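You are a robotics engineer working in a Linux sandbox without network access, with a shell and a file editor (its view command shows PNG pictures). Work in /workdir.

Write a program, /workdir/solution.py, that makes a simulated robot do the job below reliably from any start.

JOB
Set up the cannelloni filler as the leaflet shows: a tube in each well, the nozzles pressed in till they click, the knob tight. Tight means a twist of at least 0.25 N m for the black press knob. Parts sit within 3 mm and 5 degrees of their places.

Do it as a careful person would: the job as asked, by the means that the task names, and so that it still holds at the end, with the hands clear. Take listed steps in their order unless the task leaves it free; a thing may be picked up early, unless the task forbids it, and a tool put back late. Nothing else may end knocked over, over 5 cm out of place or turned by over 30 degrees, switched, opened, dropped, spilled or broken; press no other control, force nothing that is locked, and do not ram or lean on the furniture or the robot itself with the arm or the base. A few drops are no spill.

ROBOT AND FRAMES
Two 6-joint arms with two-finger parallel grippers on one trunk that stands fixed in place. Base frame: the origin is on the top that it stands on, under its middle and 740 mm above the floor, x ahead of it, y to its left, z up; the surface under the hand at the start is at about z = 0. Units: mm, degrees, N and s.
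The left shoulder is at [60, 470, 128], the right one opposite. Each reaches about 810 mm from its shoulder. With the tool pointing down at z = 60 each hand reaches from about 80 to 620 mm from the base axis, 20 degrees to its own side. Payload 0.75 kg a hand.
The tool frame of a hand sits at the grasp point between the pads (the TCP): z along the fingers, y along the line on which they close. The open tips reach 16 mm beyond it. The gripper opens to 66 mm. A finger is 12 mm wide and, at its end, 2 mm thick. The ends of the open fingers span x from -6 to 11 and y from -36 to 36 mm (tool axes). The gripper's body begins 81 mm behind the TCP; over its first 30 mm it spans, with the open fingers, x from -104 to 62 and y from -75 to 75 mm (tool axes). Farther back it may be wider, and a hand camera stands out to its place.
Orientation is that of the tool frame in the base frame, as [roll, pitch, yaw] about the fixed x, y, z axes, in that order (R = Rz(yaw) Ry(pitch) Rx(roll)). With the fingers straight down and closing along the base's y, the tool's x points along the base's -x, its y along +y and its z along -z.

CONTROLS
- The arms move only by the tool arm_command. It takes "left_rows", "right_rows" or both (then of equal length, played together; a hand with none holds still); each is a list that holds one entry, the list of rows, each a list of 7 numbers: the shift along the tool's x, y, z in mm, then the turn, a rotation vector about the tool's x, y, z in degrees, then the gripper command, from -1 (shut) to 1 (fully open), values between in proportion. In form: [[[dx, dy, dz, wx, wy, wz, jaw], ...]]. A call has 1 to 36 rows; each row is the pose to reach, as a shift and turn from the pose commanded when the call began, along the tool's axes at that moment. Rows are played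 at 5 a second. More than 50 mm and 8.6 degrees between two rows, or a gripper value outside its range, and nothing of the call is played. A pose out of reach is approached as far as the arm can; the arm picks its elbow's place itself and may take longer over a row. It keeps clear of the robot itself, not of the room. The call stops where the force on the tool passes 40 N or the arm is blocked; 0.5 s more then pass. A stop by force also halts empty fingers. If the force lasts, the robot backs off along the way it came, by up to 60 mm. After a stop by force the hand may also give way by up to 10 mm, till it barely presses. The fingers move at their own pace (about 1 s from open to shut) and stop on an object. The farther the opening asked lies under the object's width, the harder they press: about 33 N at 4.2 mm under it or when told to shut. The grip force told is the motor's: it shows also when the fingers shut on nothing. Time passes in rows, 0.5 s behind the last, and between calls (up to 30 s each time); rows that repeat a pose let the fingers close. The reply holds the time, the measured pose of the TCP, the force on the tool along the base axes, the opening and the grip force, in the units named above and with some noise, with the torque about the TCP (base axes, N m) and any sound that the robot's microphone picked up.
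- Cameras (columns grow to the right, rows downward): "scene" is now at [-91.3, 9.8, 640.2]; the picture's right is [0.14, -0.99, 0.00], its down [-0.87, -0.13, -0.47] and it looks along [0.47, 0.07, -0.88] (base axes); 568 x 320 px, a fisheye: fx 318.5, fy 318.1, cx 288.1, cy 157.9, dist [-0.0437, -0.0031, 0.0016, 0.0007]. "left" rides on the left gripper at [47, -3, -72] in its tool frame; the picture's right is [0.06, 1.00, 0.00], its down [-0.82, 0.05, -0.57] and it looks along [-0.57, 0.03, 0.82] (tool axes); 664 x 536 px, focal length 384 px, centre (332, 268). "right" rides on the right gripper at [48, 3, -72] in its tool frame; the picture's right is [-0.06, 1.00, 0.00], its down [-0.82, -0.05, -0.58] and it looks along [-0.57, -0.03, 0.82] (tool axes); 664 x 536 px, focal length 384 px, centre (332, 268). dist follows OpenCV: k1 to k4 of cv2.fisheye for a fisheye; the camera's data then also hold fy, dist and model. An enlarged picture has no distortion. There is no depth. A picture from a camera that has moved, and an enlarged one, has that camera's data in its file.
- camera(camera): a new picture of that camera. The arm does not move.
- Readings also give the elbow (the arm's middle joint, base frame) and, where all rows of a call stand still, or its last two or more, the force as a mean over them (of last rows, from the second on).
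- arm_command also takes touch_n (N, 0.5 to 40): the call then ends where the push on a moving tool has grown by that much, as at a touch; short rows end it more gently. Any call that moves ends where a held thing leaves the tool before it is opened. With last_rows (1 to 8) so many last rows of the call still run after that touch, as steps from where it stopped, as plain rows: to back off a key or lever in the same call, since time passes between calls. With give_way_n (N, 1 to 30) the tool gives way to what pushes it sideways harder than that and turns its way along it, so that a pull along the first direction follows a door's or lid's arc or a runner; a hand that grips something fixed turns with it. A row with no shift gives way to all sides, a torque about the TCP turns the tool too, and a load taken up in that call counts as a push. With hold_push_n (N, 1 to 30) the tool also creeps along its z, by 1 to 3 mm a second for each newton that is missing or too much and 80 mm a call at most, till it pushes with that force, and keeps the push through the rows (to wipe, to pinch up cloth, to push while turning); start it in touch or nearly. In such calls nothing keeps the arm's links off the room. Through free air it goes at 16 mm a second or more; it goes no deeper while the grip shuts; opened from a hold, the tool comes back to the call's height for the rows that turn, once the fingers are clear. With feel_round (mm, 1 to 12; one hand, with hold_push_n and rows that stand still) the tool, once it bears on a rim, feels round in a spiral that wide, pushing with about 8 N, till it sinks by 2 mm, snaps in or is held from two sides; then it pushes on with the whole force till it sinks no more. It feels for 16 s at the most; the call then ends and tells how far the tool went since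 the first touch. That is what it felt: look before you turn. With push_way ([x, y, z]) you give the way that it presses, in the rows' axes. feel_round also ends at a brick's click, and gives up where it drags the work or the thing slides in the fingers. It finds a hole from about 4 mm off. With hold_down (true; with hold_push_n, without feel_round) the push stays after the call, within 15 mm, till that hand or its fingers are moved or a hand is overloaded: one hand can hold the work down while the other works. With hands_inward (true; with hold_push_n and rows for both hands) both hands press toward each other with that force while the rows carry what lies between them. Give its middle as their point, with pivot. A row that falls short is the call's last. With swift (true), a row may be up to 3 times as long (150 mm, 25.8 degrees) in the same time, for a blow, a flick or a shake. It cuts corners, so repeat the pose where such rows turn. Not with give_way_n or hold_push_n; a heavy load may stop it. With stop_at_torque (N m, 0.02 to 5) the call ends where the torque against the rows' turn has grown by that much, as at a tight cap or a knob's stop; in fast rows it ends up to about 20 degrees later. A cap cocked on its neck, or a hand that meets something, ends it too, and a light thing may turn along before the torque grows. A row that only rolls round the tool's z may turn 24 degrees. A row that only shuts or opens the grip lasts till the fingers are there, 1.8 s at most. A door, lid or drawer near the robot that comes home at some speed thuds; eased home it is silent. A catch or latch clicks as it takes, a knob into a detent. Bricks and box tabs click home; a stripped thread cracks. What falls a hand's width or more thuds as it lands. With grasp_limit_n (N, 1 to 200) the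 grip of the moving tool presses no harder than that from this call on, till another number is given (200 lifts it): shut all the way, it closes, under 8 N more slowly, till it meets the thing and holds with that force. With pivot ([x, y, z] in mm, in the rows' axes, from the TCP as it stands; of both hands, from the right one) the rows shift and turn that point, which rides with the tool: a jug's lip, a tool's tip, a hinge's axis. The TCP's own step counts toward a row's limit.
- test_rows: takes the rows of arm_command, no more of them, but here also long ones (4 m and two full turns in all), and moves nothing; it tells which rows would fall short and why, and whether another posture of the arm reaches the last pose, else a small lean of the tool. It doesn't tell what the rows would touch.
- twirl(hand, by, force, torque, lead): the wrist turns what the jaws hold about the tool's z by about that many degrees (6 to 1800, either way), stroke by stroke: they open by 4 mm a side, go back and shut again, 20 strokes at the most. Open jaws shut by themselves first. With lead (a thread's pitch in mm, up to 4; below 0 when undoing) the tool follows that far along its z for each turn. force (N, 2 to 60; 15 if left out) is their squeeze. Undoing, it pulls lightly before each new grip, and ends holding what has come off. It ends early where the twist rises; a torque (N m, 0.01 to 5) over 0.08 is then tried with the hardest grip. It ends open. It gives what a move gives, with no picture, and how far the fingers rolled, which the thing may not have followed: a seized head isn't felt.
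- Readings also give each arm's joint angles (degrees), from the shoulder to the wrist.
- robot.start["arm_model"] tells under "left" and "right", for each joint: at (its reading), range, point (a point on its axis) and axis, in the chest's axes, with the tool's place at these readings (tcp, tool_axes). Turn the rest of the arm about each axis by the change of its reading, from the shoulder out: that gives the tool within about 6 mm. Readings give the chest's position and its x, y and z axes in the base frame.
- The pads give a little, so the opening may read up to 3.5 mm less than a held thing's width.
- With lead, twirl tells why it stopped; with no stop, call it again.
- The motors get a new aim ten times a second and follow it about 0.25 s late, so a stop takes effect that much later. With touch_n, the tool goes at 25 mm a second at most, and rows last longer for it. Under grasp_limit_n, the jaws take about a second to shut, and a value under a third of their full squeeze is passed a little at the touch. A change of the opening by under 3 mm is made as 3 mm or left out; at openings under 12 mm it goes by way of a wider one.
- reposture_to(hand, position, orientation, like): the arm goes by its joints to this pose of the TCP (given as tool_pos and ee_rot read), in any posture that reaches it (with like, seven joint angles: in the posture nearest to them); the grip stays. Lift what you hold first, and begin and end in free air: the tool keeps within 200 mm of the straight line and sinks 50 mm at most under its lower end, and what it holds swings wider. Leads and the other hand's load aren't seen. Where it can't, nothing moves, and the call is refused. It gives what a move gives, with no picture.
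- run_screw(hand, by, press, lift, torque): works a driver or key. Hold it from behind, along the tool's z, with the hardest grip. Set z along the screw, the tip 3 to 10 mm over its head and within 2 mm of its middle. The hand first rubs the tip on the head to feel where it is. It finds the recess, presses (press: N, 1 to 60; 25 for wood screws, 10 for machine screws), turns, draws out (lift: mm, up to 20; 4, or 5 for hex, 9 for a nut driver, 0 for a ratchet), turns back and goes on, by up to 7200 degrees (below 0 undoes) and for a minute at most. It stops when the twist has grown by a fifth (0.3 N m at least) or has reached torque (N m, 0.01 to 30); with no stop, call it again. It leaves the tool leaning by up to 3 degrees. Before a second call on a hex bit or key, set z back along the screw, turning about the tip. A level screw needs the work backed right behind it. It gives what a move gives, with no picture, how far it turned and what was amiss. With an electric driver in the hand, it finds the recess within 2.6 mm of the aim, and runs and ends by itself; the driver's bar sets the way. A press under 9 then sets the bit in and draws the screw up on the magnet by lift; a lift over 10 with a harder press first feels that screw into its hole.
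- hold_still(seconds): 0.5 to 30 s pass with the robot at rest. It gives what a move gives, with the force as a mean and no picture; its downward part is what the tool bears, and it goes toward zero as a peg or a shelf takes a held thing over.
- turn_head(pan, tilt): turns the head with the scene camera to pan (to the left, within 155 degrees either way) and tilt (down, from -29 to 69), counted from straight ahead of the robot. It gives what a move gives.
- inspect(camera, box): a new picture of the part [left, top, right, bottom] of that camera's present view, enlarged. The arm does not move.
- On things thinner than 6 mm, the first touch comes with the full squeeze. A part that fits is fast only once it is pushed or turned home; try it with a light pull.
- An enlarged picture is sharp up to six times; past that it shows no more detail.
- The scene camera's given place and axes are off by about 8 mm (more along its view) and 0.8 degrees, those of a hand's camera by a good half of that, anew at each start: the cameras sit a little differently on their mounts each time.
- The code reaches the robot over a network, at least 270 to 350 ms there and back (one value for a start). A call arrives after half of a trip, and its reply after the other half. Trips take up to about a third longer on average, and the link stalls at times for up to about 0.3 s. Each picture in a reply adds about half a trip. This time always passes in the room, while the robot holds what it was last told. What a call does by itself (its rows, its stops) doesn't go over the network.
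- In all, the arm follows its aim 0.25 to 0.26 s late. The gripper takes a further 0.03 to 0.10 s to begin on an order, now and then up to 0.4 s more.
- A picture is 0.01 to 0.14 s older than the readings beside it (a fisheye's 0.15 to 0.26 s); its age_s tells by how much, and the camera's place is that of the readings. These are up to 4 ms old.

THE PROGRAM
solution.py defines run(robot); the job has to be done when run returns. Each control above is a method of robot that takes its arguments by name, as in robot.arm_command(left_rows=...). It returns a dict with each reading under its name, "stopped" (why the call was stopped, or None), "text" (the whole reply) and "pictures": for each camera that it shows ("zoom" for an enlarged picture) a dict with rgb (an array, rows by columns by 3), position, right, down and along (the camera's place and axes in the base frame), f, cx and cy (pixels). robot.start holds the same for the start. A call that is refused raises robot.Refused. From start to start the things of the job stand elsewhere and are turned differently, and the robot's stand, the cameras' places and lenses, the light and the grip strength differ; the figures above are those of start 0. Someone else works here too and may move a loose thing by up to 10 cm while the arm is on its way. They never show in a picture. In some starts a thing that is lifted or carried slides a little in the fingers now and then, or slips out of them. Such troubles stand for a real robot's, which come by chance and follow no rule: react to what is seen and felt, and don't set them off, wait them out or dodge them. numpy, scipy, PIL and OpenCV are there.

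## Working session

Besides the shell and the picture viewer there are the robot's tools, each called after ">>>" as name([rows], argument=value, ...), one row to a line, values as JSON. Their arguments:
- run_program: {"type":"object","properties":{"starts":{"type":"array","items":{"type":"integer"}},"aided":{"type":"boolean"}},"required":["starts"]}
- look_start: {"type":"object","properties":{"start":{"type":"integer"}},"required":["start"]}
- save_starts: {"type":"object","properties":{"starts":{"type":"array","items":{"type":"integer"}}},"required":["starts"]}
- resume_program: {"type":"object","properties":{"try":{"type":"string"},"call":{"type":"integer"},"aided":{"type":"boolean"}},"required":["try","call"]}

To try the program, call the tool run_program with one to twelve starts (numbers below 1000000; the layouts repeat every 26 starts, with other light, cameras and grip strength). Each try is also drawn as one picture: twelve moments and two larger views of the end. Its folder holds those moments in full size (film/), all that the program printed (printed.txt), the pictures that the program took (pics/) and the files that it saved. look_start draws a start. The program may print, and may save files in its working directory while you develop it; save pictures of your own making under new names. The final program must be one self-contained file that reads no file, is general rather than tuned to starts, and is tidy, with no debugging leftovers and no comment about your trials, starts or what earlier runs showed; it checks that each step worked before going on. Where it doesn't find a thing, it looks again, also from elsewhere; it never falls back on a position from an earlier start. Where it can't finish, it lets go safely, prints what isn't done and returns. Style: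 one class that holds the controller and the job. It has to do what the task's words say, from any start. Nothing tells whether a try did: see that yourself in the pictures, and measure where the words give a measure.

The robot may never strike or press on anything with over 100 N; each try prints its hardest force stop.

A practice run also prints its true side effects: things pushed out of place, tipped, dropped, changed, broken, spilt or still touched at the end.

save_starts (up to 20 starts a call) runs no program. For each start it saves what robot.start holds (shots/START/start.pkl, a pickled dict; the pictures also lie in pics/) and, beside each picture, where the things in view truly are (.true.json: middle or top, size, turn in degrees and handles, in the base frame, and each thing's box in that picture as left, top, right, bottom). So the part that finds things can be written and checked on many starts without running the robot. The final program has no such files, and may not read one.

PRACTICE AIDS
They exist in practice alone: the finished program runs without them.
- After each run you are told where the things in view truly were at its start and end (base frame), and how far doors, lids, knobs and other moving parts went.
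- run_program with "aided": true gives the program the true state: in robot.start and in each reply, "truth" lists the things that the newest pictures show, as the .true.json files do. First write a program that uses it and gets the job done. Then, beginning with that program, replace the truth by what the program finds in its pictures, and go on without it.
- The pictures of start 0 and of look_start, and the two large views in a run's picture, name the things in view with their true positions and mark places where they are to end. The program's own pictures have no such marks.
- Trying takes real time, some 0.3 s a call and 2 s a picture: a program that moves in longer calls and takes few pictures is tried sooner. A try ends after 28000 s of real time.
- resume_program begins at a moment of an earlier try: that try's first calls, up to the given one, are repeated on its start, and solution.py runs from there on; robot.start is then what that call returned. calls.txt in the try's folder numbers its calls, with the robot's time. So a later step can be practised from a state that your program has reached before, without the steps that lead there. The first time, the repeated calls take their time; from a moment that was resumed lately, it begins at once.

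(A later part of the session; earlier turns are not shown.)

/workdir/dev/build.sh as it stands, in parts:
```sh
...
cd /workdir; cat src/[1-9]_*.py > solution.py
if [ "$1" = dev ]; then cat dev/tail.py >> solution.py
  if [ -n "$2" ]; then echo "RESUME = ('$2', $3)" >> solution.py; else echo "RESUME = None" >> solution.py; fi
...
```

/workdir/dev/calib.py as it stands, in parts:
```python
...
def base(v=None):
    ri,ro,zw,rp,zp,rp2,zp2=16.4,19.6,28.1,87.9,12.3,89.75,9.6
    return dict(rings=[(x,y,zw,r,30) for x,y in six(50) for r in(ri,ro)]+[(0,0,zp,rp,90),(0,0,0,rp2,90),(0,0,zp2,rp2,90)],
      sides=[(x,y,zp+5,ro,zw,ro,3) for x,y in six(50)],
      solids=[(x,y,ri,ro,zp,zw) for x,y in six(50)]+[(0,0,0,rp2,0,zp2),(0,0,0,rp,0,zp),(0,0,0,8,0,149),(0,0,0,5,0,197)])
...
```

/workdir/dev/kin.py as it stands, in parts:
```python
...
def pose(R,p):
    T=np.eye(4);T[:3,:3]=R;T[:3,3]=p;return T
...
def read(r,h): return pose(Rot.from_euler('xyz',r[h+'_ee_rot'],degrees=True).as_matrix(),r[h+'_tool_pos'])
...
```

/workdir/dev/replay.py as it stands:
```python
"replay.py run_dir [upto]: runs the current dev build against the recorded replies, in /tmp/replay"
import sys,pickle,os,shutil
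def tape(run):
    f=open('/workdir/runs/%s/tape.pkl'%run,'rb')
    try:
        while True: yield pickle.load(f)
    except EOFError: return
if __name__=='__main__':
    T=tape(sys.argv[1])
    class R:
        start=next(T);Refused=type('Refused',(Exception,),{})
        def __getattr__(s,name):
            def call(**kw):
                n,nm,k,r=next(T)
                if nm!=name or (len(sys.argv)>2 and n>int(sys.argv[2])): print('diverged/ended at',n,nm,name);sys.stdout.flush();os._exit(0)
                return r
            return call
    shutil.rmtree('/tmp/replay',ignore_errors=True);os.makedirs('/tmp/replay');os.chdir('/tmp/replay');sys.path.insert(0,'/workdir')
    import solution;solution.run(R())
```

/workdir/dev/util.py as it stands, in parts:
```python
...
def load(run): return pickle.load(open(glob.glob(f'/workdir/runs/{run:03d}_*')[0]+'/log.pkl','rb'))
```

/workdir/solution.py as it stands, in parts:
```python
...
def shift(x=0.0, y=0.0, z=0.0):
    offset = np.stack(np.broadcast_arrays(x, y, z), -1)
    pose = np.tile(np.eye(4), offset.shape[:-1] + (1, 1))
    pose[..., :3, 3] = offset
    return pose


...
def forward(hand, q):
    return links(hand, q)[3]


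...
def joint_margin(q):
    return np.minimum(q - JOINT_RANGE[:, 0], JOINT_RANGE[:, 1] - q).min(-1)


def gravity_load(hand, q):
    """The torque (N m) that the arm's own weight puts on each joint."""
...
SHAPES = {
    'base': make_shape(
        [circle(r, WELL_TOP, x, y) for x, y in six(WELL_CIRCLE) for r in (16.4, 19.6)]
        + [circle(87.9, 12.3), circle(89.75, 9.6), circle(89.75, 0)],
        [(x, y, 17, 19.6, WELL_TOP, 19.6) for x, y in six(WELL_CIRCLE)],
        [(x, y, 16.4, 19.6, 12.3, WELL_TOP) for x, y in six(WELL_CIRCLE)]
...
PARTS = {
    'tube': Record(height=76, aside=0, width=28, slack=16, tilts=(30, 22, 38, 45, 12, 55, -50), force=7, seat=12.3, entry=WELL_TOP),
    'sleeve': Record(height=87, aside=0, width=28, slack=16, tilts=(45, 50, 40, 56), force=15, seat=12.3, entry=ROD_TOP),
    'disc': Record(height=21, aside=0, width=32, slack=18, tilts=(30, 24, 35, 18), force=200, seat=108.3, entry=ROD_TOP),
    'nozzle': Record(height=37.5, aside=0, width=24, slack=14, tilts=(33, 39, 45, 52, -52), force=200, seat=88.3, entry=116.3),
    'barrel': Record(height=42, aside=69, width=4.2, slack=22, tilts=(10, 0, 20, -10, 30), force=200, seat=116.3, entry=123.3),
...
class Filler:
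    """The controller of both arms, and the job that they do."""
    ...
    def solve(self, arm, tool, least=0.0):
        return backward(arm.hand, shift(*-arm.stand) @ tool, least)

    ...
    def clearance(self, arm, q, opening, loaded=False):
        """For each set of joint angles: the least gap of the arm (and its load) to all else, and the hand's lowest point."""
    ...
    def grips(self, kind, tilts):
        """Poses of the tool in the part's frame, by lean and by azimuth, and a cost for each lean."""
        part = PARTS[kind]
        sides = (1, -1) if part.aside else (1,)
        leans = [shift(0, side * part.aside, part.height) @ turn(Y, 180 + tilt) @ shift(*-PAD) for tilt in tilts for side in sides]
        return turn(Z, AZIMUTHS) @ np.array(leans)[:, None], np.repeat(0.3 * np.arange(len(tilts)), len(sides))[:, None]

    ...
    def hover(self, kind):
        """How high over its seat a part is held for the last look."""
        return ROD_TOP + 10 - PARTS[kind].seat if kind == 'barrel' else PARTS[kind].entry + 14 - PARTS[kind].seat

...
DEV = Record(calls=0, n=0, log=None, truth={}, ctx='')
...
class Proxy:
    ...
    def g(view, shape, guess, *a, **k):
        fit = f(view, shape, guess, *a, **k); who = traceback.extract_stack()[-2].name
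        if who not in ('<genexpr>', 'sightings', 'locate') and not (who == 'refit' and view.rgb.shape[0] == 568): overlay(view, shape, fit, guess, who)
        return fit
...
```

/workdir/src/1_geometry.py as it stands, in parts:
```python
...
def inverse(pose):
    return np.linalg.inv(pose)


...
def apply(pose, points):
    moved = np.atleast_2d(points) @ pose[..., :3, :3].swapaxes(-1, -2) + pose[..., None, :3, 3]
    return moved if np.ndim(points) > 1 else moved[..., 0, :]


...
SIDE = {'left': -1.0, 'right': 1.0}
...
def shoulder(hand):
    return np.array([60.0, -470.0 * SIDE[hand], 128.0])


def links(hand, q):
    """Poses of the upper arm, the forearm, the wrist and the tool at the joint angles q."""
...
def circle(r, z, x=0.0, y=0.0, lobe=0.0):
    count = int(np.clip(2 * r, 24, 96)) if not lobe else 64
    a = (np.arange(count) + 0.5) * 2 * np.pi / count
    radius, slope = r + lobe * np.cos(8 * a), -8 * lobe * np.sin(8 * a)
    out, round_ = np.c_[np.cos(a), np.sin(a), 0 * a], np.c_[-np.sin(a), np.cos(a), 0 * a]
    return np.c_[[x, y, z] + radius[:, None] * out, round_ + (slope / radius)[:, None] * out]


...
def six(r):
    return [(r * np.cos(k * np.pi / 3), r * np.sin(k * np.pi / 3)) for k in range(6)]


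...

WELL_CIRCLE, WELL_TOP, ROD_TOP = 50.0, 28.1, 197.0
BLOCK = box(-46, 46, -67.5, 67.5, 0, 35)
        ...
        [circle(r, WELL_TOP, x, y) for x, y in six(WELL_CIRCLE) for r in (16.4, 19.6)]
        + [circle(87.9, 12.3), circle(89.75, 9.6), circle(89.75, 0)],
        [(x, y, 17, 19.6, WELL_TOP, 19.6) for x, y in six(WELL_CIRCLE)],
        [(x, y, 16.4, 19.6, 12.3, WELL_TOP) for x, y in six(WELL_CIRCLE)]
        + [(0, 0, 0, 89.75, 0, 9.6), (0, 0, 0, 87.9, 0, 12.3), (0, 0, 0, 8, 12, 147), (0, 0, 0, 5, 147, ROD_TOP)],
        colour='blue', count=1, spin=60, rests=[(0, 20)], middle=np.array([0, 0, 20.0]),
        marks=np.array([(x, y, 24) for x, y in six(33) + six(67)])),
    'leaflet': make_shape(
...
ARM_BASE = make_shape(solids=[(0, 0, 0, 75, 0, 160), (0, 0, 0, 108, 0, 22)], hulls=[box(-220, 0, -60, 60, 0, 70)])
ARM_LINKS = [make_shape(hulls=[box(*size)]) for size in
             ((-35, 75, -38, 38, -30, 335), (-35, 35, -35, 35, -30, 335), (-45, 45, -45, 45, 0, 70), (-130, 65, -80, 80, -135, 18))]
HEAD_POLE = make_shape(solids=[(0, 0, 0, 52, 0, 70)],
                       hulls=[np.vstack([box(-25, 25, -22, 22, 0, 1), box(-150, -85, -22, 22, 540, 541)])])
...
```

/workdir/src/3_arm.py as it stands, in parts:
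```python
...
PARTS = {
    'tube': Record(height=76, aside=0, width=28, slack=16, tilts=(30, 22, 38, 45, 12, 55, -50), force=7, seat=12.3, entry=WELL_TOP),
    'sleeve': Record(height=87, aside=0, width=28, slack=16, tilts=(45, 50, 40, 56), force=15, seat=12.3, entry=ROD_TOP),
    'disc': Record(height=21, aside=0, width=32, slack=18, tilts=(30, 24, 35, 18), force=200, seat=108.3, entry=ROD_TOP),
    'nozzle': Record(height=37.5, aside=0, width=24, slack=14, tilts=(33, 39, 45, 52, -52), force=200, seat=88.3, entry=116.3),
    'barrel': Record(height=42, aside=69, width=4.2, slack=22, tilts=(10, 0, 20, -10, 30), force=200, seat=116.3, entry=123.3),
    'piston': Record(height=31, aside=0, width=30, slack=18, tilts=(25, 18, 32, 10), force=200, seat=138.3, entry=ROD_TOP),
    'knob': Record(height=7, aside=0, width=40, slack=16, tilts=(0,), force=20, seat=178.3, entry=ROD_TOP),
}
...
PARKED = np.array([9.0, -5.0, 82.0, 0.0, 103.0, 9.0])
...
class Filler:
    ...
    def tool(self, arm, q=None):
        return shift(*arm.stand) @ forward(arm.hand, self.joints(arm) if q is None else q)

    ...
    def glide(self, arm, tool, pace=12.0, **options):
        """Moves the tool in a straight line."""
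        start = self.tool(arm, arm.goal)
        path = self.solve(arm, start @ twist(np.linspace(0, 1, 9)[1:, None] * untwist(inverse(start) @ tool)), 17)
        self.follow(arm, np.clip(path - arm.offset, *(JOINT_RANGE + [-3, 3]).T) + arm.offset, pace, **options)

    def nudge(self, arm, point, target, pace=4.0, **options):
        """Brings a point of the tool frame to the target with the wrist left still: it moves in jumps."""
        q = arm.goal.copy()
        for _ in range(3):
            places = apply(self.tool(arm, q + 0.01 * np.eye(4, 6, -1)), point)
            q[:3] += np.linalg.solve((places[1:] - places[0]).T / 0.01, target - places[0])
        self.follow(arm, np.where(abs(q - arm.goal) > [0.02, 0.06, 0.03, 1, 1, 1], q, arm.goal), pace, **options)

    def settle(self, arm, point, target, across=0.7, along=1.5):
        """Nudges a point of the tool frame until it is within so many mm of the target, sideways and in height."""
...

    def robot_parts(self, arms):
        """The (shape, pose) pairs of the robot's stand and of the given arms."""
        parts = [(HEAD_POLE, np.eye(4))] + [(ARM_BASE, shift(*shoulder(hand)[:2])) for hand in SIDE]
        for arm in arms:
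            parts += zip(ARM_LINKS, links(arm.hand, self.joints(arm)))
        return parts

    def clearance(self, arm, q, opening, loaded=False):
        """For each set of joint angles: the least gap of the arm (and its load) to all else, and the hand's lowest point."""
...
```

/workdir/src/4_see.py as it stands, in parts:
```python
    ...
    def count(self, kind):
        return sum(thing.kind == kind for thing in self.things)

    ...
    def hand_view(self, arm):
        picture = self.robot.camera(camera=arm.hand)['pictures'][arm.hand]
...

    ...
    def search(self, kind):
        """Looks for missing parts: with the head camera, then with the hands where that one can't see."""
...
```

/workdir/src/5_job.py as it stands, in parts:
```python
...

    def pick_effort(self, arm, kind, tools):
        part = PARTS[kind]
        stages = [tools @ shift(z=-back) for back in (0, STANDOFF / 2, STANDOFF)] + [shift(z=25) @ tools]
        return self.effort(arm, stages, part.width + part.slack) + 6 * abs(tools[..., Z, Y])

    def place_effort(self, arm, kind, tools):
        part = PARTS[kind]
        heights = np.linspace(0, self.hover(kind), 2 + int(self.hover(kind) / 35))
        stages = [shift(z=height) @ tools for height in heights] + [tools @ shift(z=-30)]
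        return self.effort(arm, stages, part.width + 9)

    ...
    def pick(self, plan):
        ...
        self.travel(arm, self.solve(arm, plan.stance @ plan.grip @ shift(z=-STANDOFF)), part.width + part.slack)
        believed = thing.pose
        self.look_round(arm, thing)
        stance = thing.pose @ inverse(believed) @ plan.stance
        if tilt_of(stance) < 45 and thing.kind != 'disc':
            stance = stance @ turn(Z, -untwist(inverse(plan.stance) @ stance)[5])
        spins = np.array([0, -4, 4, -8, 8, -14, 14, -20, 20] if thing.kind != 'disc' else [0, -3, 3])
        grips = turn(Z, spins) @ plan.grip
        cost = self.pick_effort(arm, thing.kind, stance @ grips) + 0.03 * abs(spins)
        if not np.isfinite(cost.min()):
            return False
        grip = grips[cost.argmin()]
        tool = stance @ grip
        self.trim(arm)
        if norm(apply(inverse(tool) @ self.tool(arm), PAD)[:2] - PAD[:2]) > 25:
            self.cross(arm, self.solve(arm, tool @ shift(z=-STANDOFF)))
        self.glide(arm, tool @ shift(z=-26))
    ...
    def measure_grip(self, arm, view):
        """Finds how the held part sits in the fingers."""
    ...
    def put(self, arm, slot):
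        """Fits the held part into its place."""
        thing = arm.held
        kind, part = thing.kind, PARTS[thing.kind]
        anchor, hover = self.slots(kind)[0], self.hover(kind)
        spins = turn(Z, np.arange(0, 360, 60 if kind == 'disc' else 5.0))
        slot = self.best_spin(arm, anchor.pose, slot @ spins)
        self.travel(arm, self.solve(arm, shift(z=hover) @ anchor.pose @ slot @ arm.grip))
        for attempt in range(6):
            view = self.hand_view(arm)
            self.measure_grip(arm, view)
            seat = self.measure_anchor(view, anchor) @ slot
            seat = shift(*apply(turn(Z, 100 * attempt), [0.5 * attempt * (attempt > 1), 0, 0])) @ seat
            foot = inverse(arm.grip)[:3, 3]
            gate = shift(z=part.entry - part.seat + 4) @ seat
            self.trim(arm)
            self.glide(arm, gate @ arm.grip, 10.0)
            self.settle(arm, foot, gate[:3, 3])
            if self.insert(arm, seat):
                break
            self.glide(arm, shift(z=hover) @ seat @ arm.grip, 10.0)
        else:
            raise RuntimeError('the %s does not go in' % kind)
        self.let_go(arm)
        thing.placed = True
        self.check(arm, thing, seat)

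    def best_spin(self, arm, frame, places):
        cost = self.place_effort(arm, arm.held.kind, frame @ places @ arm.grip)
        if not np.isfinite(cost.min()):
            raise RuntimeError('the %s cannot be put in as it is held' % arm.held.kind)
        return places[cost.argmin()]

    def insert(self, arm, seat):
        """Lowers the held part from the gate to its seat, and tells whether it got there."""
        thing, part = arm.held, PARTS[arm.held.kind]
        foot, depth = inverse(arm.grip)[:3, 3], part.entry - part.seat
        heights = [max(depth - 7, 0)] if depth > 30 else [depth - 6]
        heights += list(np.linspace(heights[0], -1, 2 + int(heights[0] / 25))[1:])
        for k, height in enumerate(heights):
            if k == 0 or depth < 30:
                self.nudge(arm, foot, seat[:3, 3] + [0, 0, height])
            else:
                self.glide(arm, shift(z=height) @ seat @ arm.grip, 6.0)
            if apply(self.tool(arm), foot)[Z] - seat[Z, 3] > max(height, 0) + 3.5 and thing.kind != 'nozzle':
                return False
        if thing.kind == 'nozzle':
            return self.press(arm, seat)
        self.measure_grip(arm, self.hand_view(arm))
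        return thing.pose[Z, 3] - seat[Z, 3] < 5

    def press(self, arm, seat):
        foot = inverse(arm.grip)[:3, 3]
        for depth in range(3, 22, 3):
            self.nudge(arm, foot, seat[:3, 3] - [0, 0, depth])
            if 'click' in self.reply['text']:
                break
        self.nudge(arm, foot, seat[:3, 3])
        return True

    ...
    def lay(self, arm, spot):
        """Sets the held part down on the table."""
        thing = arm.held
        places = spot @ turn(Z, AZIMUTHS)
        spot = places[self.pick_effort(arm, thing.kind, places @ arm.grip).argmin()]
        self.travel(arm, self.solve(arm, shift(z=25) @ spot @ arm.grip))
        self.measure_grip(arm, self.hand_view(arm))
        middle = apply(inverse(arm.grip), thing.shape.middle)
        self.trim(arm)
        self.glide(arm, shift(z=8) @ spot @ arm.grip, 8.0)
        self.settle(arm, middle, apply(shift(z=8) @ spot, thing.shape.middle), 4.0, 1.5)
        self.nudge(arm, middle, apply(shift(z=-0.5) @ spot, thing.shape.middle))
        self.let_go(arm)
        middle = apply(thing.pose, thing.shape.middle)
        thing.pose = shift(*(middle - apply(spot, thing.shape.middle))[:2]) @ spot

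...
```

```bash
cd /workdir && cat > dev/stiff.py <<'E'
import sys,pickle,glob; sys.path[:0]=['/workdir/dev','/workdir']
from solution import *
np.set_printoptions(precision=3)
def servo(p):
    f=open(p,'rb'); out=[]
    try:
        while True: out.append(pickle.load(f))
    except EOFError: return out
def jac(h,q):
    T=forward(h,q+0.01*np.eye(7,6,-1)); d=T[1:,:3,3]-T[0,:3,3]
    w=Rotation.from_matrix(T[1:,:3,:3]@T[0,:3,:3].T).as_rotvec(degrees=True)
    return np.c_[d/1000/np.radians(0.01),w/0.01]
if __name__=='__main__':
  for run in sys.argv[1:]:
    S=servo('/workdir/runs/%s/servo.pkl'%run)[2:]
    for h in ('left','right'):
        s=[x for x in S if x['hand']==h and abs(x['order']-x['read']).max()<6 and x['read'][2]>35]
        if len(s)<20: continue
        tau=np.array([jac(h,x['read'])@x['wrench'] for x in s]); e=np.array([x['order']-x['read'] for x in s]); g=np.array([gravity_load(h,x['read']) for x in s])
        out=[]
        for j in range(6):
            A=np.c_[e[:,j],g[:,j],np.ones(len(s))]; c=np.linalg.lstsq(A,tau[:,j],rcond=None)[0]
            out.append('%.2f(%.2f|%.2f)'%(c[0],np.std(tau[:,j]-A@c),np.std(tau[:,j])))
        print(run,h,len(s),'Nm/deg',*out)
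E
python dev/stiff.py 012_start10 013_start0 013_start10 013_start3 013_start5
```

```text
012_start10 right 72 Nm/deg -1.16(0.65|0.67) -0.21(1.01|1.06) -3.11(1.51|2.10) -0.01(0.19|0.20) 0.39(1.75|1.76) 0.02(0.03|0.03)
013_start0 right 35 Nm/deg -0.59(0.87|0.87) -0.78(0.76|0.99) -2.43(0.92|1.36) -0.13(0.20|0.22) 0.27(1.21|1.23) -0.04(0.03|0.03)
013_start10 left 54 Nm/deg -0.43(0.43|0.44) -0.47(1.23|1.32) -2.39(1.36|1.90) 0.08(0.15|0.16) 1.59(1.42|1.53) -0.04(0.03|0.03)
013_start10 right 28 Nm/deg -1.52(0.63|0.68) -1.00(0.66|0.90) -2.68(0.59|1.34) -0.02(0.27|0.28) 1.48(0.85|0.91) -0.03(0.03|0.03)
013_start3 left 35 Nm/deg 0.13(0.30|0.30) -0.66(0.99|1.12) -2.21(1.25|1.64) -0.16(0.15|0.15) -0.66(1.23|1.28) -0.02(0.03|0.03)
013_start3 right 33 Nm/deg 0.73(0.68|0.68) -0.95(0.77|1.07) -3.19(0.93|1.70) 0.38(0.25|0.28) -0.73(1.07|1.10) 0.01(0.04|0.04)
013_start5 left 61 Nm/deg -0.13(0.58|0.58) -0.64(1.09|1.26) -2.47(1.22|1.75) 0.14(0.20|0.20) 1.29(1.44|1.49) 0.01(0.03|0.03)
```

```bash
cd /workdir && cat > dev/off.py <<'E'
"offline job from a checkpoint"
import sys,pickle,glob; sys.path[:0]=['/workdir/dev','/workdir']
from replay import tape
from solution import *
import solution
class NoLog:
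    def write(s,x): print(x,end='')
    def flush(s): pass
DEV.log=NoLog()
def load(run,call=None):
    call=call or max(int(p.split('/')[-1][:-4]) for p in glob.glob('/workdir/runs/%s/ck/*'%run))
    T=tape(run); start=next(T); reply=start
    for n,nm,k,r in T:
        if n<=call and 'left_tool_pos' in r: reply=r
    job=Filler(Record(start=reply))
    vars(job).update(pickle.load(open('/workdir/runs/%s/ck/%d.pkl'%(run,call),'rb')))
    for t in job.things: t.shape=SHAPES[t.kind]
    return job
E
cat > /tmp/a.py <<'E'
import sys; sys.path[:0]=['/workdir/dev']
from off import *
job=load('013_start0')
for kind in ('disc','piston'):
  tilts=tuple(range(-50,65,5)); grips,_=job.grips(kind,tilts); seat=job.base.pose@shift(z=PARTS[kind].seat)
  for arm in job.arms:
    tools=seat@grips; h=job.hover(kind)
    st=np.array([shift(z=z)@tools for z in np.linspace(0,h,4)]+[tools@shift(z=-30)])
    q=job.solve(arm,st); m=joint_margin(q-arm.offset).min(0)
    print(kind,arm.hand)
    for i,t in enumerate(tilts):
        k=m[i].argmax(); print('  ',t,'margin %.0f'%m[i,k],'n',(m[i]>0).sum(),'room',job.clearance(arm,q[:,i,k],41)[0], q[3,i,k])
  break
E
python /tmp/a.py
```

```text
disc left
   -50 margin 42 n 16 room [-24.8 -28.1 -11.3  13.2 -15.2] [ 43.4  21.8  70.7  49.6  77.9 -83. ]
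   -45 margin 43 n 18 room [-28.  -28.1 -11.1  13.4 -18.2] [ 44.9  22.5  67.1  43.9  79.6 -78.8]
   -40 margin 42 n 17 room [-28.3 -28.  -10.8  13.7 -21. ] [ 46.5  23.4  63.2  38.4  81.8 -74.8]
   -35 margin 44 n 17 room [-25.8 -26.1  -8.7  15.8 -17.8] [ 49.2  20.2  66.1  30.8  76.7 -63.1]
   -30 margin 41 n 17 room [-27.7 -26.2  -9.1  15.4 -19. ] [ 50.9  22.3  61.   25.6  80.9 -59.3]
   -25 margin 41 n 17 room [-21.5 -21.8  -5.4  19.1 -13.1] [ 55.2  19.4  63.9  14.2  76.1 -35.3]
   -20 margin 41 n 16 room [-16.  -16.9  -0.8  23.7  -8.4] [ 59.2  20.9  60.3   3.6  79.1 -10.5]
   -15 margin 32 n 15 room [-24.  -21.1  -3.8  20.7 -14.8] [60.7 25.5 51.9 -0.3 87.6  1. ]
   -10 margin 22 n 13 room [ -6.8 -22.1  -4.   20.5 -17.6] [60.6 31.5 41.2 -0.2 97.3  1. ]
   -5 margin 5 n 7 room [-11.6 -22.3  -4.1  20.4 -20.7] [ 60.6  40.7  24.1  -0.1 110.2   0.9]
   0 margin -8 n 0 room [-42.5 -32.6 -13.8  12.9 -33.9] [ 60.3  47.8  11.2  -0.  121.   90.7]
   5 margin 9 n 9 room [-24.8 -20.9  -3.4  21.1 -18.1] [ 59.8  38.1  29.    1.8 108.1 160.8]
   10 margin 21 n 14 room [-25.4 -23.5  -5.9  18.6 -18.9] [ 58.4  31.5  41.3   5.2  98.6 149.9]
   15 margin 28 n 14 room [-26.4 -25.5  -7.9  16.6 -19.9] [ 56.3  28.2  47.8  10.2  92.9 138.2]
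   20 margin 35 n 16 room [-23.9 -24.8  -7.7  16.8 -17.9] [ 54.8  24.2  55.4  14.   86.  136. ]
   25 margin 38 n 16 room [-21.7 -24.1  -7.5  17.  -16.1] [ 53.4  21.   61.9  18.1  79.8 133.2]
   30 margin 43 n 16 room [-24.5 -25.9  -9.   15.5 -18.7] [ 50.5  21.7  62.5  25.8  80.4 119.9]
   35 margin 44 n 16 room [-23.3 -25.3  -8.6  15.9 -17. ] [ 48.8  19.7  67.4  31.1  76.2 116.1]
   40 margin 42 n 16 room [-27.6 -27.  -10.8  13.7 -18.5] [ 46.1  23.1  64.3  38.6  81.5 104.3]
   45 margin 43 n 17 room [-27.4 -27.  -11.2  13.3 -15.5] [ 44.5  22.3  68.1  44.1  79.3 100.3]
   50 margin 42 n 15 room [-27.6 -27.  -11.5  13.  -15.8] [43.  21.7 71.6 49.7 77.6 96.1]
   55 margin 42 n 16 room [-25.5 -27.  -11.7  12.8 -13.3] [41.7 21.4 74.9 55.5 76.5 91.7]
   60 margin 41 n 16 room [-10.3 -27.  -11.9  12.6 -11.7] [40.5 21.5 77.8 61.2 76.  87.2]
disc right
   -50 margin 41 n 15 room [12.5 15.5 15.5 30.  18. ] [ 46.1  19.4  74.6  48.2  67.9 -75.9]
   -45 margin 41 n 17 room [12.5 15.5 15.5 30.  17.1] [ 47.5  20.5  70.4  41.9  70.5 -70.7]
   -40 margin 43 n 17 room [12.5 15.5 15.5 30.  16.5] [ 49.   21.9  65.8  35.9  73.9 -65.9]
   -35 margin 40 n 16 room [12.5 15.5 15.5 30.  15.9] [ 50.6  23.8  60.7  30.4  77.9 -61.6]
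   -30 margin 41 n 15 room [12.6 15.6 15.6 30.  15.4] [ 53.5  22.6  60.8  22.1  76.1 -48.3]
   -25 margin 39 n 15 room [12.6 15.6 15.6 30.  15.1] [ 58.   21.5  60.9   9.6  74.5 -23. ]
   -20 margin 34 n 13 room [12.6 15.6 15.6 30.  14.9] [61.7 24.7 54.4 -0.5 80.9  1.3]
   -15 margin 24 n 11 room [12.6 15.6 15.6 30.  14.8] [61.6 30.3 44.1 -0.3 90.6  1.2]
   -10 margin 9 n 7 room [12.5 15.5 15.5 30.  14.7] [ 61.6  38.4  29.1  -0.2 102.5   1.2]
   -5 margin -9 n 0 room [12.5 15.5 15.5 26.8 14.5] [ 62.4  48.   11.2  -3.  116.4  30.6]
   0 margin -9 n 0 room [12.5 15.5 11.5 20.6 14.5] [ 61.4  48.7  11.2  -0.  120.   31. ]
   5 margin -9 n 0 room [12.5 11.8  8.5 22.1  9.3] [ 60.4  49.5  11.2   3.  123.5  31.6]
   10 margin 11 n 7 room [12.5 15.5 15.5 30.  14.7] [  63.1   37.1   31.7   -3.9  102.  -158.4]
   15 margin 22 n 11 room [12.5 15.5 15.5 30.  14.8] [  64.9   31.7   42.    -8.5   93.8 -146.9]
   20 margin 31 n 12 room [12.6 15.6 15.6 30.  14.9] [  66.1   26.7   51.5  -11.6   85.4 -145. ]
   25 margin 32 n 13 room [12.6 15.6 15.6 30.  15.1] [  67.3   22.8   59.3  -15.1   77.9 -142.5]
   30 margin 36 n 13 room [12.6 15.6 15.6 30.  15.5] [ 51.8  25.5  56.6  25.5  82.  121.4]
   35 margin 42 n 14 room [12.6 15.6 15.6 30.  15.9] [ 50.2  23.3  62.1  30.7  77.4 117.6]
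   40 margin 43 n 16 room [12.5 15.5 15.5 30.  16.5] [ 48.6  21.5  67.1  36.2  73.4 113.3]
   45 margin 41 n 16 room [12.5 15.5 15.5 30.  17.3] [ 47.1  20.1  71.6  42.2  70.2 108.4]
   50 margin 40 n 15 room [12.5 15.5 15.5 30.  18.1] [ 45.7  19.1  75.7  48.5  67.6 103.1]
   55 margin 40 n 14 room [12.5 15.5 15.5 30.  19. ] [44.5 18.5 79.5 55.1 65.7 97.4]
   60 margin 38 n 14 room [12.6 15.6 15.6 30.  20.1] [42.1 24.5 73.3 60.9 76.  89.1]
```

```bash
cd /workdir && cat > dev/ed.py <<'E'
def sub(path, a, b, n=1):
    path={'g':'src/1_geometry.py','v':'src/2_vision.py','a':'src/3_arm.py','s':'src/4_see.py','j':'src/5_job.py','t':'dev/tail.py'}.get(path,path)
    s=open('/workdir/'+path).read(); assert s.count(a)>=1,(path,a); open('/workdir/'+path,'w').write(s.replace(a,b) if n==0 else s.replace(a,b,n))
def method(path, name, text):
    "replace a method (or top-level function) whole"
    import re
    path={'g':'src/1_geometry.py','v':'src/2_vision.py','a':'src/3_arm.py','s':'src/4_see.py','j':'src/5_job.py','t':'dev/tail.py'}.get(path,path)
    s=open('/workdir/'+path).read()
    m=re.search(r'^(    |)def %s\(.*\n(?:(?:\1 .*|)\n)*'%name,s,re.M); assert m,name
    tail=m.group(0)[len(m.group(0).rstrip('\n')):]
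    open('/workdir/'+path,'w').write(s[:m.start()]+(text.strip('\n')+tail if text.strip() else '')+s[m.end():])
E
python - <<'E'
import sys; sys.path.insert(0,'/workdir/dev')
from ed import *
sub('g',"WELL_CIRCLE, WELL_TOP, ROD_TOP = 50.0, 28.1, 197.0","WELL_CIRCLE, WELL_TOP, ROD_TOP = 50.0, 30.0, 199.0")
sub('g',"[circle(87.9, 12.3), circle(89.75, 9.6), circle(89.75, 0)]","[circle(87.9, 14.1), circle(89.75, 11.5), circle(89.75, 1.9)]")
sub('g',"(x, y, 17, 19.6, WELL_TOP, 19.6)","(x, y, 19, 19.6, WELL_TOP, 19.6)")
sub('g',"(x, y, 16.4, 19.6, 12.3, WELL_TOP)","(x, y, 16.4, 19.6, 14, WELL_TOP)")
sub('g',"[(0, 0, 0, 89.75, 0, 9.6), (0, 0, 0, 87.9, 0, 12.3), (0, 0, 0, 8, 12, 147), (0, 0, 0, 5, 147, ROD_TOP)]","[(0, 0, 0, 89.75, 1.9, 11.5), (0, 0, 0, 87.9, 1.9, 14.1), (0, 0, 0, 8, 14, 149), (0, 0, 0, 5, 149, ROD_TOP)]")
sub('g',"(x, y, 24) for x, y in six(33)","(x, y, 26) for x, y in six(33)")
sub('a',"seat=12.3","seat=14",0); sub('a',"seat=108.3","seat=110"); sub('a',"seat=88.3, entry=116.3","seat=90, entry=118"); sub('a',"seat=116.3, entry=123.3","seat=118, entry=125")
sub('a',"seat=138.3","seat=140"); sub('a',"seat=178.3","seat=180"); sub('a',"height=37.5","height=38.5")
sub('a',"tilts=(30, 24, 35, 18)","tilts=(30, 24, 35, 18, 42, -25, -35)"); sub('a',"tilts=(25, 18, 32, 10)","tilts=(25, 18, 32, 10, 40, -20, -30)")
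method('a','robot_parts','''
    def robot_parts(self, arms):
        """The (shape, pose) pairs of the robot's stand and of the given arms, which are parked."""
        parts = [(HEAD_POLE, np.eye(4))] + [(ARM_BASE, shift(*shoulder(hand)[:2])) for hand in SIDE]
        for arm in arms:
            parts += zip(ARM_LINKS, links(arm.hand, PARKED + arm.offset))
        return parts
''')
method('j','effort','''
    def effort(self, arm, stages, opening, leeway):
        """A cost for going through the stages, each an array of tool poses: infinite where the arm can't."""
        q = self.solve(arm, np.array(stages))
        margin = joint_margin(q - arm.offset).min(0)
        room = np.where(margin > -leeway, 30.0, -np.inf)
        for stage in q:
            free = room > 2 - leeway
            if free.any():
                room[free] = np.minimum(room[free], self.clearance(arm, stage[free], opening)[0])
        cost = 10 / room.clip(2, 12) + 6 / (margin.clip(0) + 3) + (2 - room).clip(0) + (-margin).clip(0)
        return np.where(room > 2 - leeway, cost, np.inf)
''')
sub('j',"def pick_effort(self, arm, kind, tools):","def pick_effort(self, arm, kind, tools, leeway=0.0):")
sub('j',"part.width + part.slack) + 6","part.width + part.slack, leeway) + 6")
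sub('j',"def place_effort(self, arm, kind, tools):","def place_effort(self, arm, kind, tools, leeway=0.0):")
sub('j',"self.effort(arm, stages, part.width + 9)","self.effort(arm, stages, part.width + 9, leeway)")
sub('j',"cost = self.pick_effort(arm, thing.kind, stance @ grips) + 0.03","cost = self.pick_effort(arm, thing.kind, stance @ grips, 1.5) + 0.03")
sub('j',"frame @ places @ arm.grip)","frame @ places @ arm.grip, 5.0)")
sub('j',"places @ arm.grip).argmin()]","places @ arm.grip, 5.0).argmin()]")
sub('j',"part.entry - part.seat + 4) @ seat","part.entry - part.seat + 5) @ seat")
sub('j',"self.settle(arm, foot, gate[:3, 3])","self.settle(arm, foot, gate[:3, 3], 0.7, 2.8)")
method('j','insert','''
    def insert(self, arm, seat):
        """Lowers the held part from the gate to its seat, and tells whether it got there."""
        thing, part = arm.held, PARTS[arm.held.kind]
        foot, depth = inverse(arm.grip)[:3, 3], part.entry - part.seat
        for k, height in enumerate(np.linspace(depth - 8, -1.5, 2 + int(depth / 45))):
            if k == 0 or depth < 30:
                self.nudge(arm, foot, seat[:3, 3] + [0, 0, height])
            else:
                self.glide(arm, shift(z=height) @ seat @ arm.grip, 6.0)
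            if apply(self.tool(arm), foot)[Z] - seat[Z, 3] > height + (10 if k else 4.5) and (k == 0 or thing.kind != 'nozzle'):
                return False
        if thing.kind == 'nozzle':
            return self.press(arm, seat)
        self.measure_grip(arm, self.hand_view(arm))
        return thing.pose[Z, 3] - seat[Z, 3] < 4.5
''')
sub('j',"for depth in range(3, 22, 3):","for depth in range(4, 30, 3):")
E
EXTRA="SKIP = ('tube',)" bash dev/build.sh dev
```

```text
1391 solution.py
```

>>> run_program(starts=[0,10,3,5])

```text
start 0: the program ran to its end; ended at 260 s after 109 calls; force stops 0; side effects: none; picture: runs/014_start0/film.png
truly, at the start (base frame, mm): cannelloni tube middle [188.0, 134.0, 45.0], turned 156.0 degrees; cannelloni tube middle [390.0, 163.0, 45.0], turned -98.0 degrees; cannelloni tube middle [125.0, 296.0, 45.0], turned -52.0 degrees; cannelloni tube middle [295.0, 418.0, 45.0], turned -144.0 degrees; cannelloni tube middle [296.0, 527.0, 45.0], turned 85.0 degrees; cannelloni tube middle [188.0, 242.0, 45.0], turned 108.0 degrees; black spacer sleeve middle [163.0, -34.0, 48.0], turned 61.0 degrees; white nozzle disc middle [412.0, 295.0, 15.0], turned -95.0 degrees; clear barrel middle [286.0, -401.0, 28.0], turned 29.0 degrees; blue piston middle [435.0, -215.0, 20.0], turned -89.0 degrees; red nozzle middle [108.0, -78.0, 10.0], turned 87.0 degrees; red nozzle middle [486.0, -81.0, 10.0], turned -120.0 degrees; red nozzle middle [483.0, -431.0, 10.0], turned 107.0 degrees; red nozzle middle [554.0, -361.0, 10.0], turned -42.0 degrees; red nozzle middle [303.0, -271.0, 10.0], turned -156.0 degrees; red nozzle middle [181.0, -185.0, 10.0], turned -56.0 degrees
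truly, at the end (base frame, mm): cannelloni tube middle [188.0, 134.0, 45.0], turned 156.0 degrees; cannelloni tube middle [390.0, 163.0, 45.0], turned -98.0 degrees; cannelloni tube middle [125.0, 296.0, 45.0], turned -52.0 degrees; cannelloni tube middle [295.0, 418.0, 45.0], turned -144.0 degrees; cannelloni tube middle [296.0, 527.0, 45.0], turned 85.0 degrees; cannelloni tube middle [188.0, 242.0, 45.0], turned 108.0 degrees; black spacer sleeve middle [326.0, 10.0, 62.0], turned 24.0 degrees; white nozzle disc middle [325.0, 10.0, 125.0], turned -83.0 degrees; clear barrel middle [286.0, -401.0, 28.0], turned 29.0 degrees; blue piston middle [435.0, -215.0, 20.0], turned -89.0 degrees; red nozzle middle [108.0, -78.0, 10.0], turned 87.0 degrees; red nozzle middle [486.0, -81.0, 10.0], turned -120.0 degrees; red nozzle middle [483.0, -431.0, 10.0], turned 107.0 degrees; red nozzle middle [331.0, -39.0, 111.0], turned -65.0 degrees; red nozzle middle [303.0, -271.0, 10.0], turned -156.0 degrees; red nozzle middle [181.0, -185.0, 10.0], turned -56.0 degrees
FAILED at call 109 RuntimeError: the nozzle is not in its place
placed 3 cpu 33 wall 263

start 10: the program ran to its end; ended at 317 s after 135 calls; force stops 0; side effects: none; picture: runs/014_start10/film.png
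truly, at the start (base frame, mm): cannelloni tube middle [250.0, 121.0, 45.0], turned 70.0 degrees; cannelloni tube middle [408.0, 51.0, 45.0], turned -21.0 degrees; cannelloni tube middle [387.0, 353.0, 45.0], turned 83.0 degrees; cannelloni tube middle [258.0, 182.0, 45.0], turned 24.0 degrees; cannelloni tube middle [449.0, -20.0, 45.0], turned 12.0 degrees; cannelloni tube middle [110.0, 86.0, 45.0], turned 10.0 degrees; black spacer sleeve middle [167.0, -179.0, 48.0], turned 132.0 degrees; white nozzle disc middle [416.0, 210.0, 15.0], turned 15.0 degrees; clear barrel middle [236.0, -539.0, 28.0], turned 89.0 degrees; blue piston middle [446.0, -273.0, 20.0], turned -96.0 degrees; red nozzle middle [301.0, -409.0, 10.0], turned -47.0 degrees; red nozzle middle [271.0, 33.0, 10.0], turned -9.0 degrees; red nozzle middle [16.0, -249.0, 10.0], turned -111.0 degrees; red nozzle middle [147.0, -251.0, 10.0], turned 140.0 degrees; red nozzle middle [334.0, -254.0, 10.0], turned 114.0 degrees; red nozzle middle [112.0, -128.0, 10.0], turned 171.0 degrees
truly, at the end (base frame, mm): cannelloni tube middle [250.0, 121.0, 45.0], turned 70.0 degrees; cannelloni tube middle [408.0, 51.0, 45.0], turned -21.0 degrees; cannelloni tube middle [387.0, 353.0, 45.0], turned 83.0 degrees; cannelloni tube middle [258.0, 182.0, 45.0], turned 24.0 degrees; cannelloni tube middle [449.0, -20.0, 45.0], turned 12.0 degrees; cannelloni tube middle [110.0, 86.0, 45.0], turned 10.0 degrees; black spacer sleeve middle [326.0, -90.0, 62.0], turned 91.0 degrees; white nozzle disc middle [325.0, -90.0, 125.0], turned 93.0 degrees; clear barrel middle [236.0, -539.0, 28.0], turned 89.0 degrees; blue piston middle [446.0, -273.0, 20.0], turned -96.0 degrees; red nozzle middle [301.0, -409.0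, 10.0], turned -47.0 degrees; red nozzle middle [367.0, -62.0, 111.0], turned 72.0 degrees; red nozzle middle [328.0, -140.0, 111.0], turned -71.0 degrees; red nozzle middle [147.0, -251.0, 10.0], turned 140.0 degrees; red nozzle middle [334.0, -254.0, 10.0], turned 114.0 degrees; red nozzle middle [112.0, -130.0, 10.0], turned -153.0 degrees
FAILED at call 135 RuntimeError: the nozzle is not in its place
placed 4 cpu 34 wall 323

start 3: the program ran to its end; ended at 253 s after 101 calls; force stops 1, the hardest at 40 N; side effects: can nozzle0 is still touched; picture: runs/014_start3/film.png
truly, at the start (base frame, mm): cannelloni tube middle [297.0, 184.0, 45.0], turned -29.0 degrees; cannelloni tube middle [487.0, 285.0, 45.0], turned 92.0 degrees; cannelloni tube middle [153.0, 366.0, 45.0], turned -111.0 degrees; cannelloni tube middle [208.0, 269.0, 45.0], turned -135.0 degrees; cannelloni tube middle [375.0, 354.0, 45.0], turned 83.0 degrees; cannelloni tube middle [191.0, 49.0, 45.0], turned 81.0 degrees; black spacer sleeve middle [227.0, 189.0, 48.0], turned -63.0 degrees; white nozzle disc middle [425.0, 149.0, 15.0], turned -85.0 degrees; clear barrel middle [271.0, -490.0, 28.0], turned -70.0 degrees; blue piston middle [409.0, -282.0, 20.0], turned -89.0 degrees; red nozzle middle [142.0, -204.0, 10.0], turned 167.0 degrees; red nozzle middle [515.0, -459.0, 10.0], turned 50.0 degrees; red nozzle middle [162.0, -286.0, 10.0], turned 167.0 degrees; red nozzle middle [477.0, 12.0, 10.0], turned 43.0 degrees; red nozzle middle [295.0, 67.0, 10.0], turned 83.0 degrees; red nozzle middle [543.0, -342.0, 10.0], turned -85.0 degrees
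truly, at the end (base frame, mm): cannelloni tube middle [297.0, 184.0, 45.0], turned -29.0 degrees; cannelloni tube middle [487.0, 285.0, 45.0], turned 92.0 degrees; cannelloni tube middle [153.0, 366.0, 45.0], turned -111.0 degrees; cannelloni tube middle [208.0, 269.0, 45.0], turned -135.0 degrees; cannelloni tube middle [375.0, 354.0, 45.0], turned 83.0 degrees; cannelloni tube middle [191.0, 49.0, 45.0], turned 81.0 degrees; white nozzle disc middle [325.0, -90.0, 125.0], turned -141.0 degrees; clear barrel middle [271.0, -490.0, 28.0], turned -70.0 degrees; blue piston middle [409.0, -282.0, 20.0], turned -89.0 degrees; red nozzle middle [333.0, -139.0, 112.0], turned -76.0 degrees; red nozzle middle [515.0, -459.0, 10.0], turned 50.0 degrees; red nozzle middle [162.0, -286.0, 10.0], turned 167.0 degrees; red nozzle middle [477.0, 12.0, 10.0], turned 43.0 degrees; red nozzle middle [295.0, 67.0, 10.0], turned 83.0 degrees; red nozzle middle [543.0, -342.0, 10.0], turned -85.0 degrees; black press knob middle [451.0, -458.0, 10.0], turned 0.0 degrees
FAILED at call 101 RuntimeError: the right arm was stopped: stopped in row 3 (right hand): the force on the tool passed its limit at 40 N (the readings are from after the stop); the commanded pose is now the measured one
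placed 2 cpu 33 wall 257

start 5: the program ran to its end; ended at 133 s after 43 calls; force stops 0; side effects: none; picture: runs/014_start5/film.png
truly, at the start (base frame, mm): cannelloni tube middle [308.0, 113.0, 45.0], turned 180.0 degrees; cannelloni tube middle [166.0, 31.0, 45.0], turned -140.0 degrees; cannelloni tube middle [177.0, -53.0, 45.0], turned -126.0 degrees; cannelloni tube middle [216.0, 121.0, 45.0], turned -170.0 degrees; cannelloni tube middle [402.0, 308.0, 45.0], turned 1.0 degrees; cannelloni tube middle [144.0, 161.0, 45.0], turned -41.0 degrees; black spacer sleeve middle [502.0, 308.0, 48.0], turned 63.0 degrees; white nozzle disc middle [421.0, 172.0, 15.0], turned -92.0 degrees; clear barrel middle [430.0, -573.0, 28.0], turned 74.0 degrees; blue piston middle [412.0, -295.0, 20.0], turned -66.0 degrees; red nozzle middle [79.0, -320.0, 10.0], turned 126.0 degrees; red nozzle middle [93.0, -260.0, 10.0], turned -129.0 degrees; red nozzle middle [172.0, -153.0, 10.0], turned -35.0 degrees; red nozzle middle [387.0, 38.0, 10.0], turned -13.0 degrees; red nozzle middle [145.0, -317.0, 10.0], turned 100.0 degrees; red nozzle middle [154.0, -229.0, 10.0], turned 148.0 degrees
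truly, at the end (base frame, mm): cannelloni tube middle [308.0, 113.0, 45.0], turned 180.0 degrees; cannelloni tube middle [166.0, 31.0, 45.0], turned -140.0 degrees; cannelloni tube middle [177.0, -53.0, 45.0], turned -126.0 degrees; cannelloni tube middle [216.0, 121.0, 45.0], turned -170.0 degrees; cannelloni tube middle [295.0, 304.0, 13.0], turned -88.0 degrees; cannelloni tube middle [144.0, 161.0, 45.0], turned -41.0 degrees; black spacer sleeve middle [454.0, 307.0, 13.0], turned 91.0 degrees; white nozzle disc middle [421.0, 172.0, 15.0], turned -92.0 degrees; clear barrel middle [430.0, -573.0, 28.0], turned 74.0 degrees; blue piston middle [412.0, -295.0, 20.0], turned -66.0 degrees; red nozzle middle [79.0, -320.0, 10.0], turned 126.0 degrees; red nozzle middle [93.0, -260.0, 10.0], turned -129.0 degrees; red nozzle middle [172.0, -153.0, 10.0], turned -35.0 degrees; red nozzle middle [387.0, 38.0, 10.0], turned -13.0 degrees; red nozzle middle [145.0, -317.0, 10.0], turned 100.0 degrees; red nozzle middle [154.0, -229.0, 10.0], turned 148.0 degrees
FAILED at call 43 RuntimeError: the left arm was stopped: stopped in row 6 (left hand): the held thing left the tool; the commanded pose is now the measured one
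placed 0 cpu 31 wall 139
```

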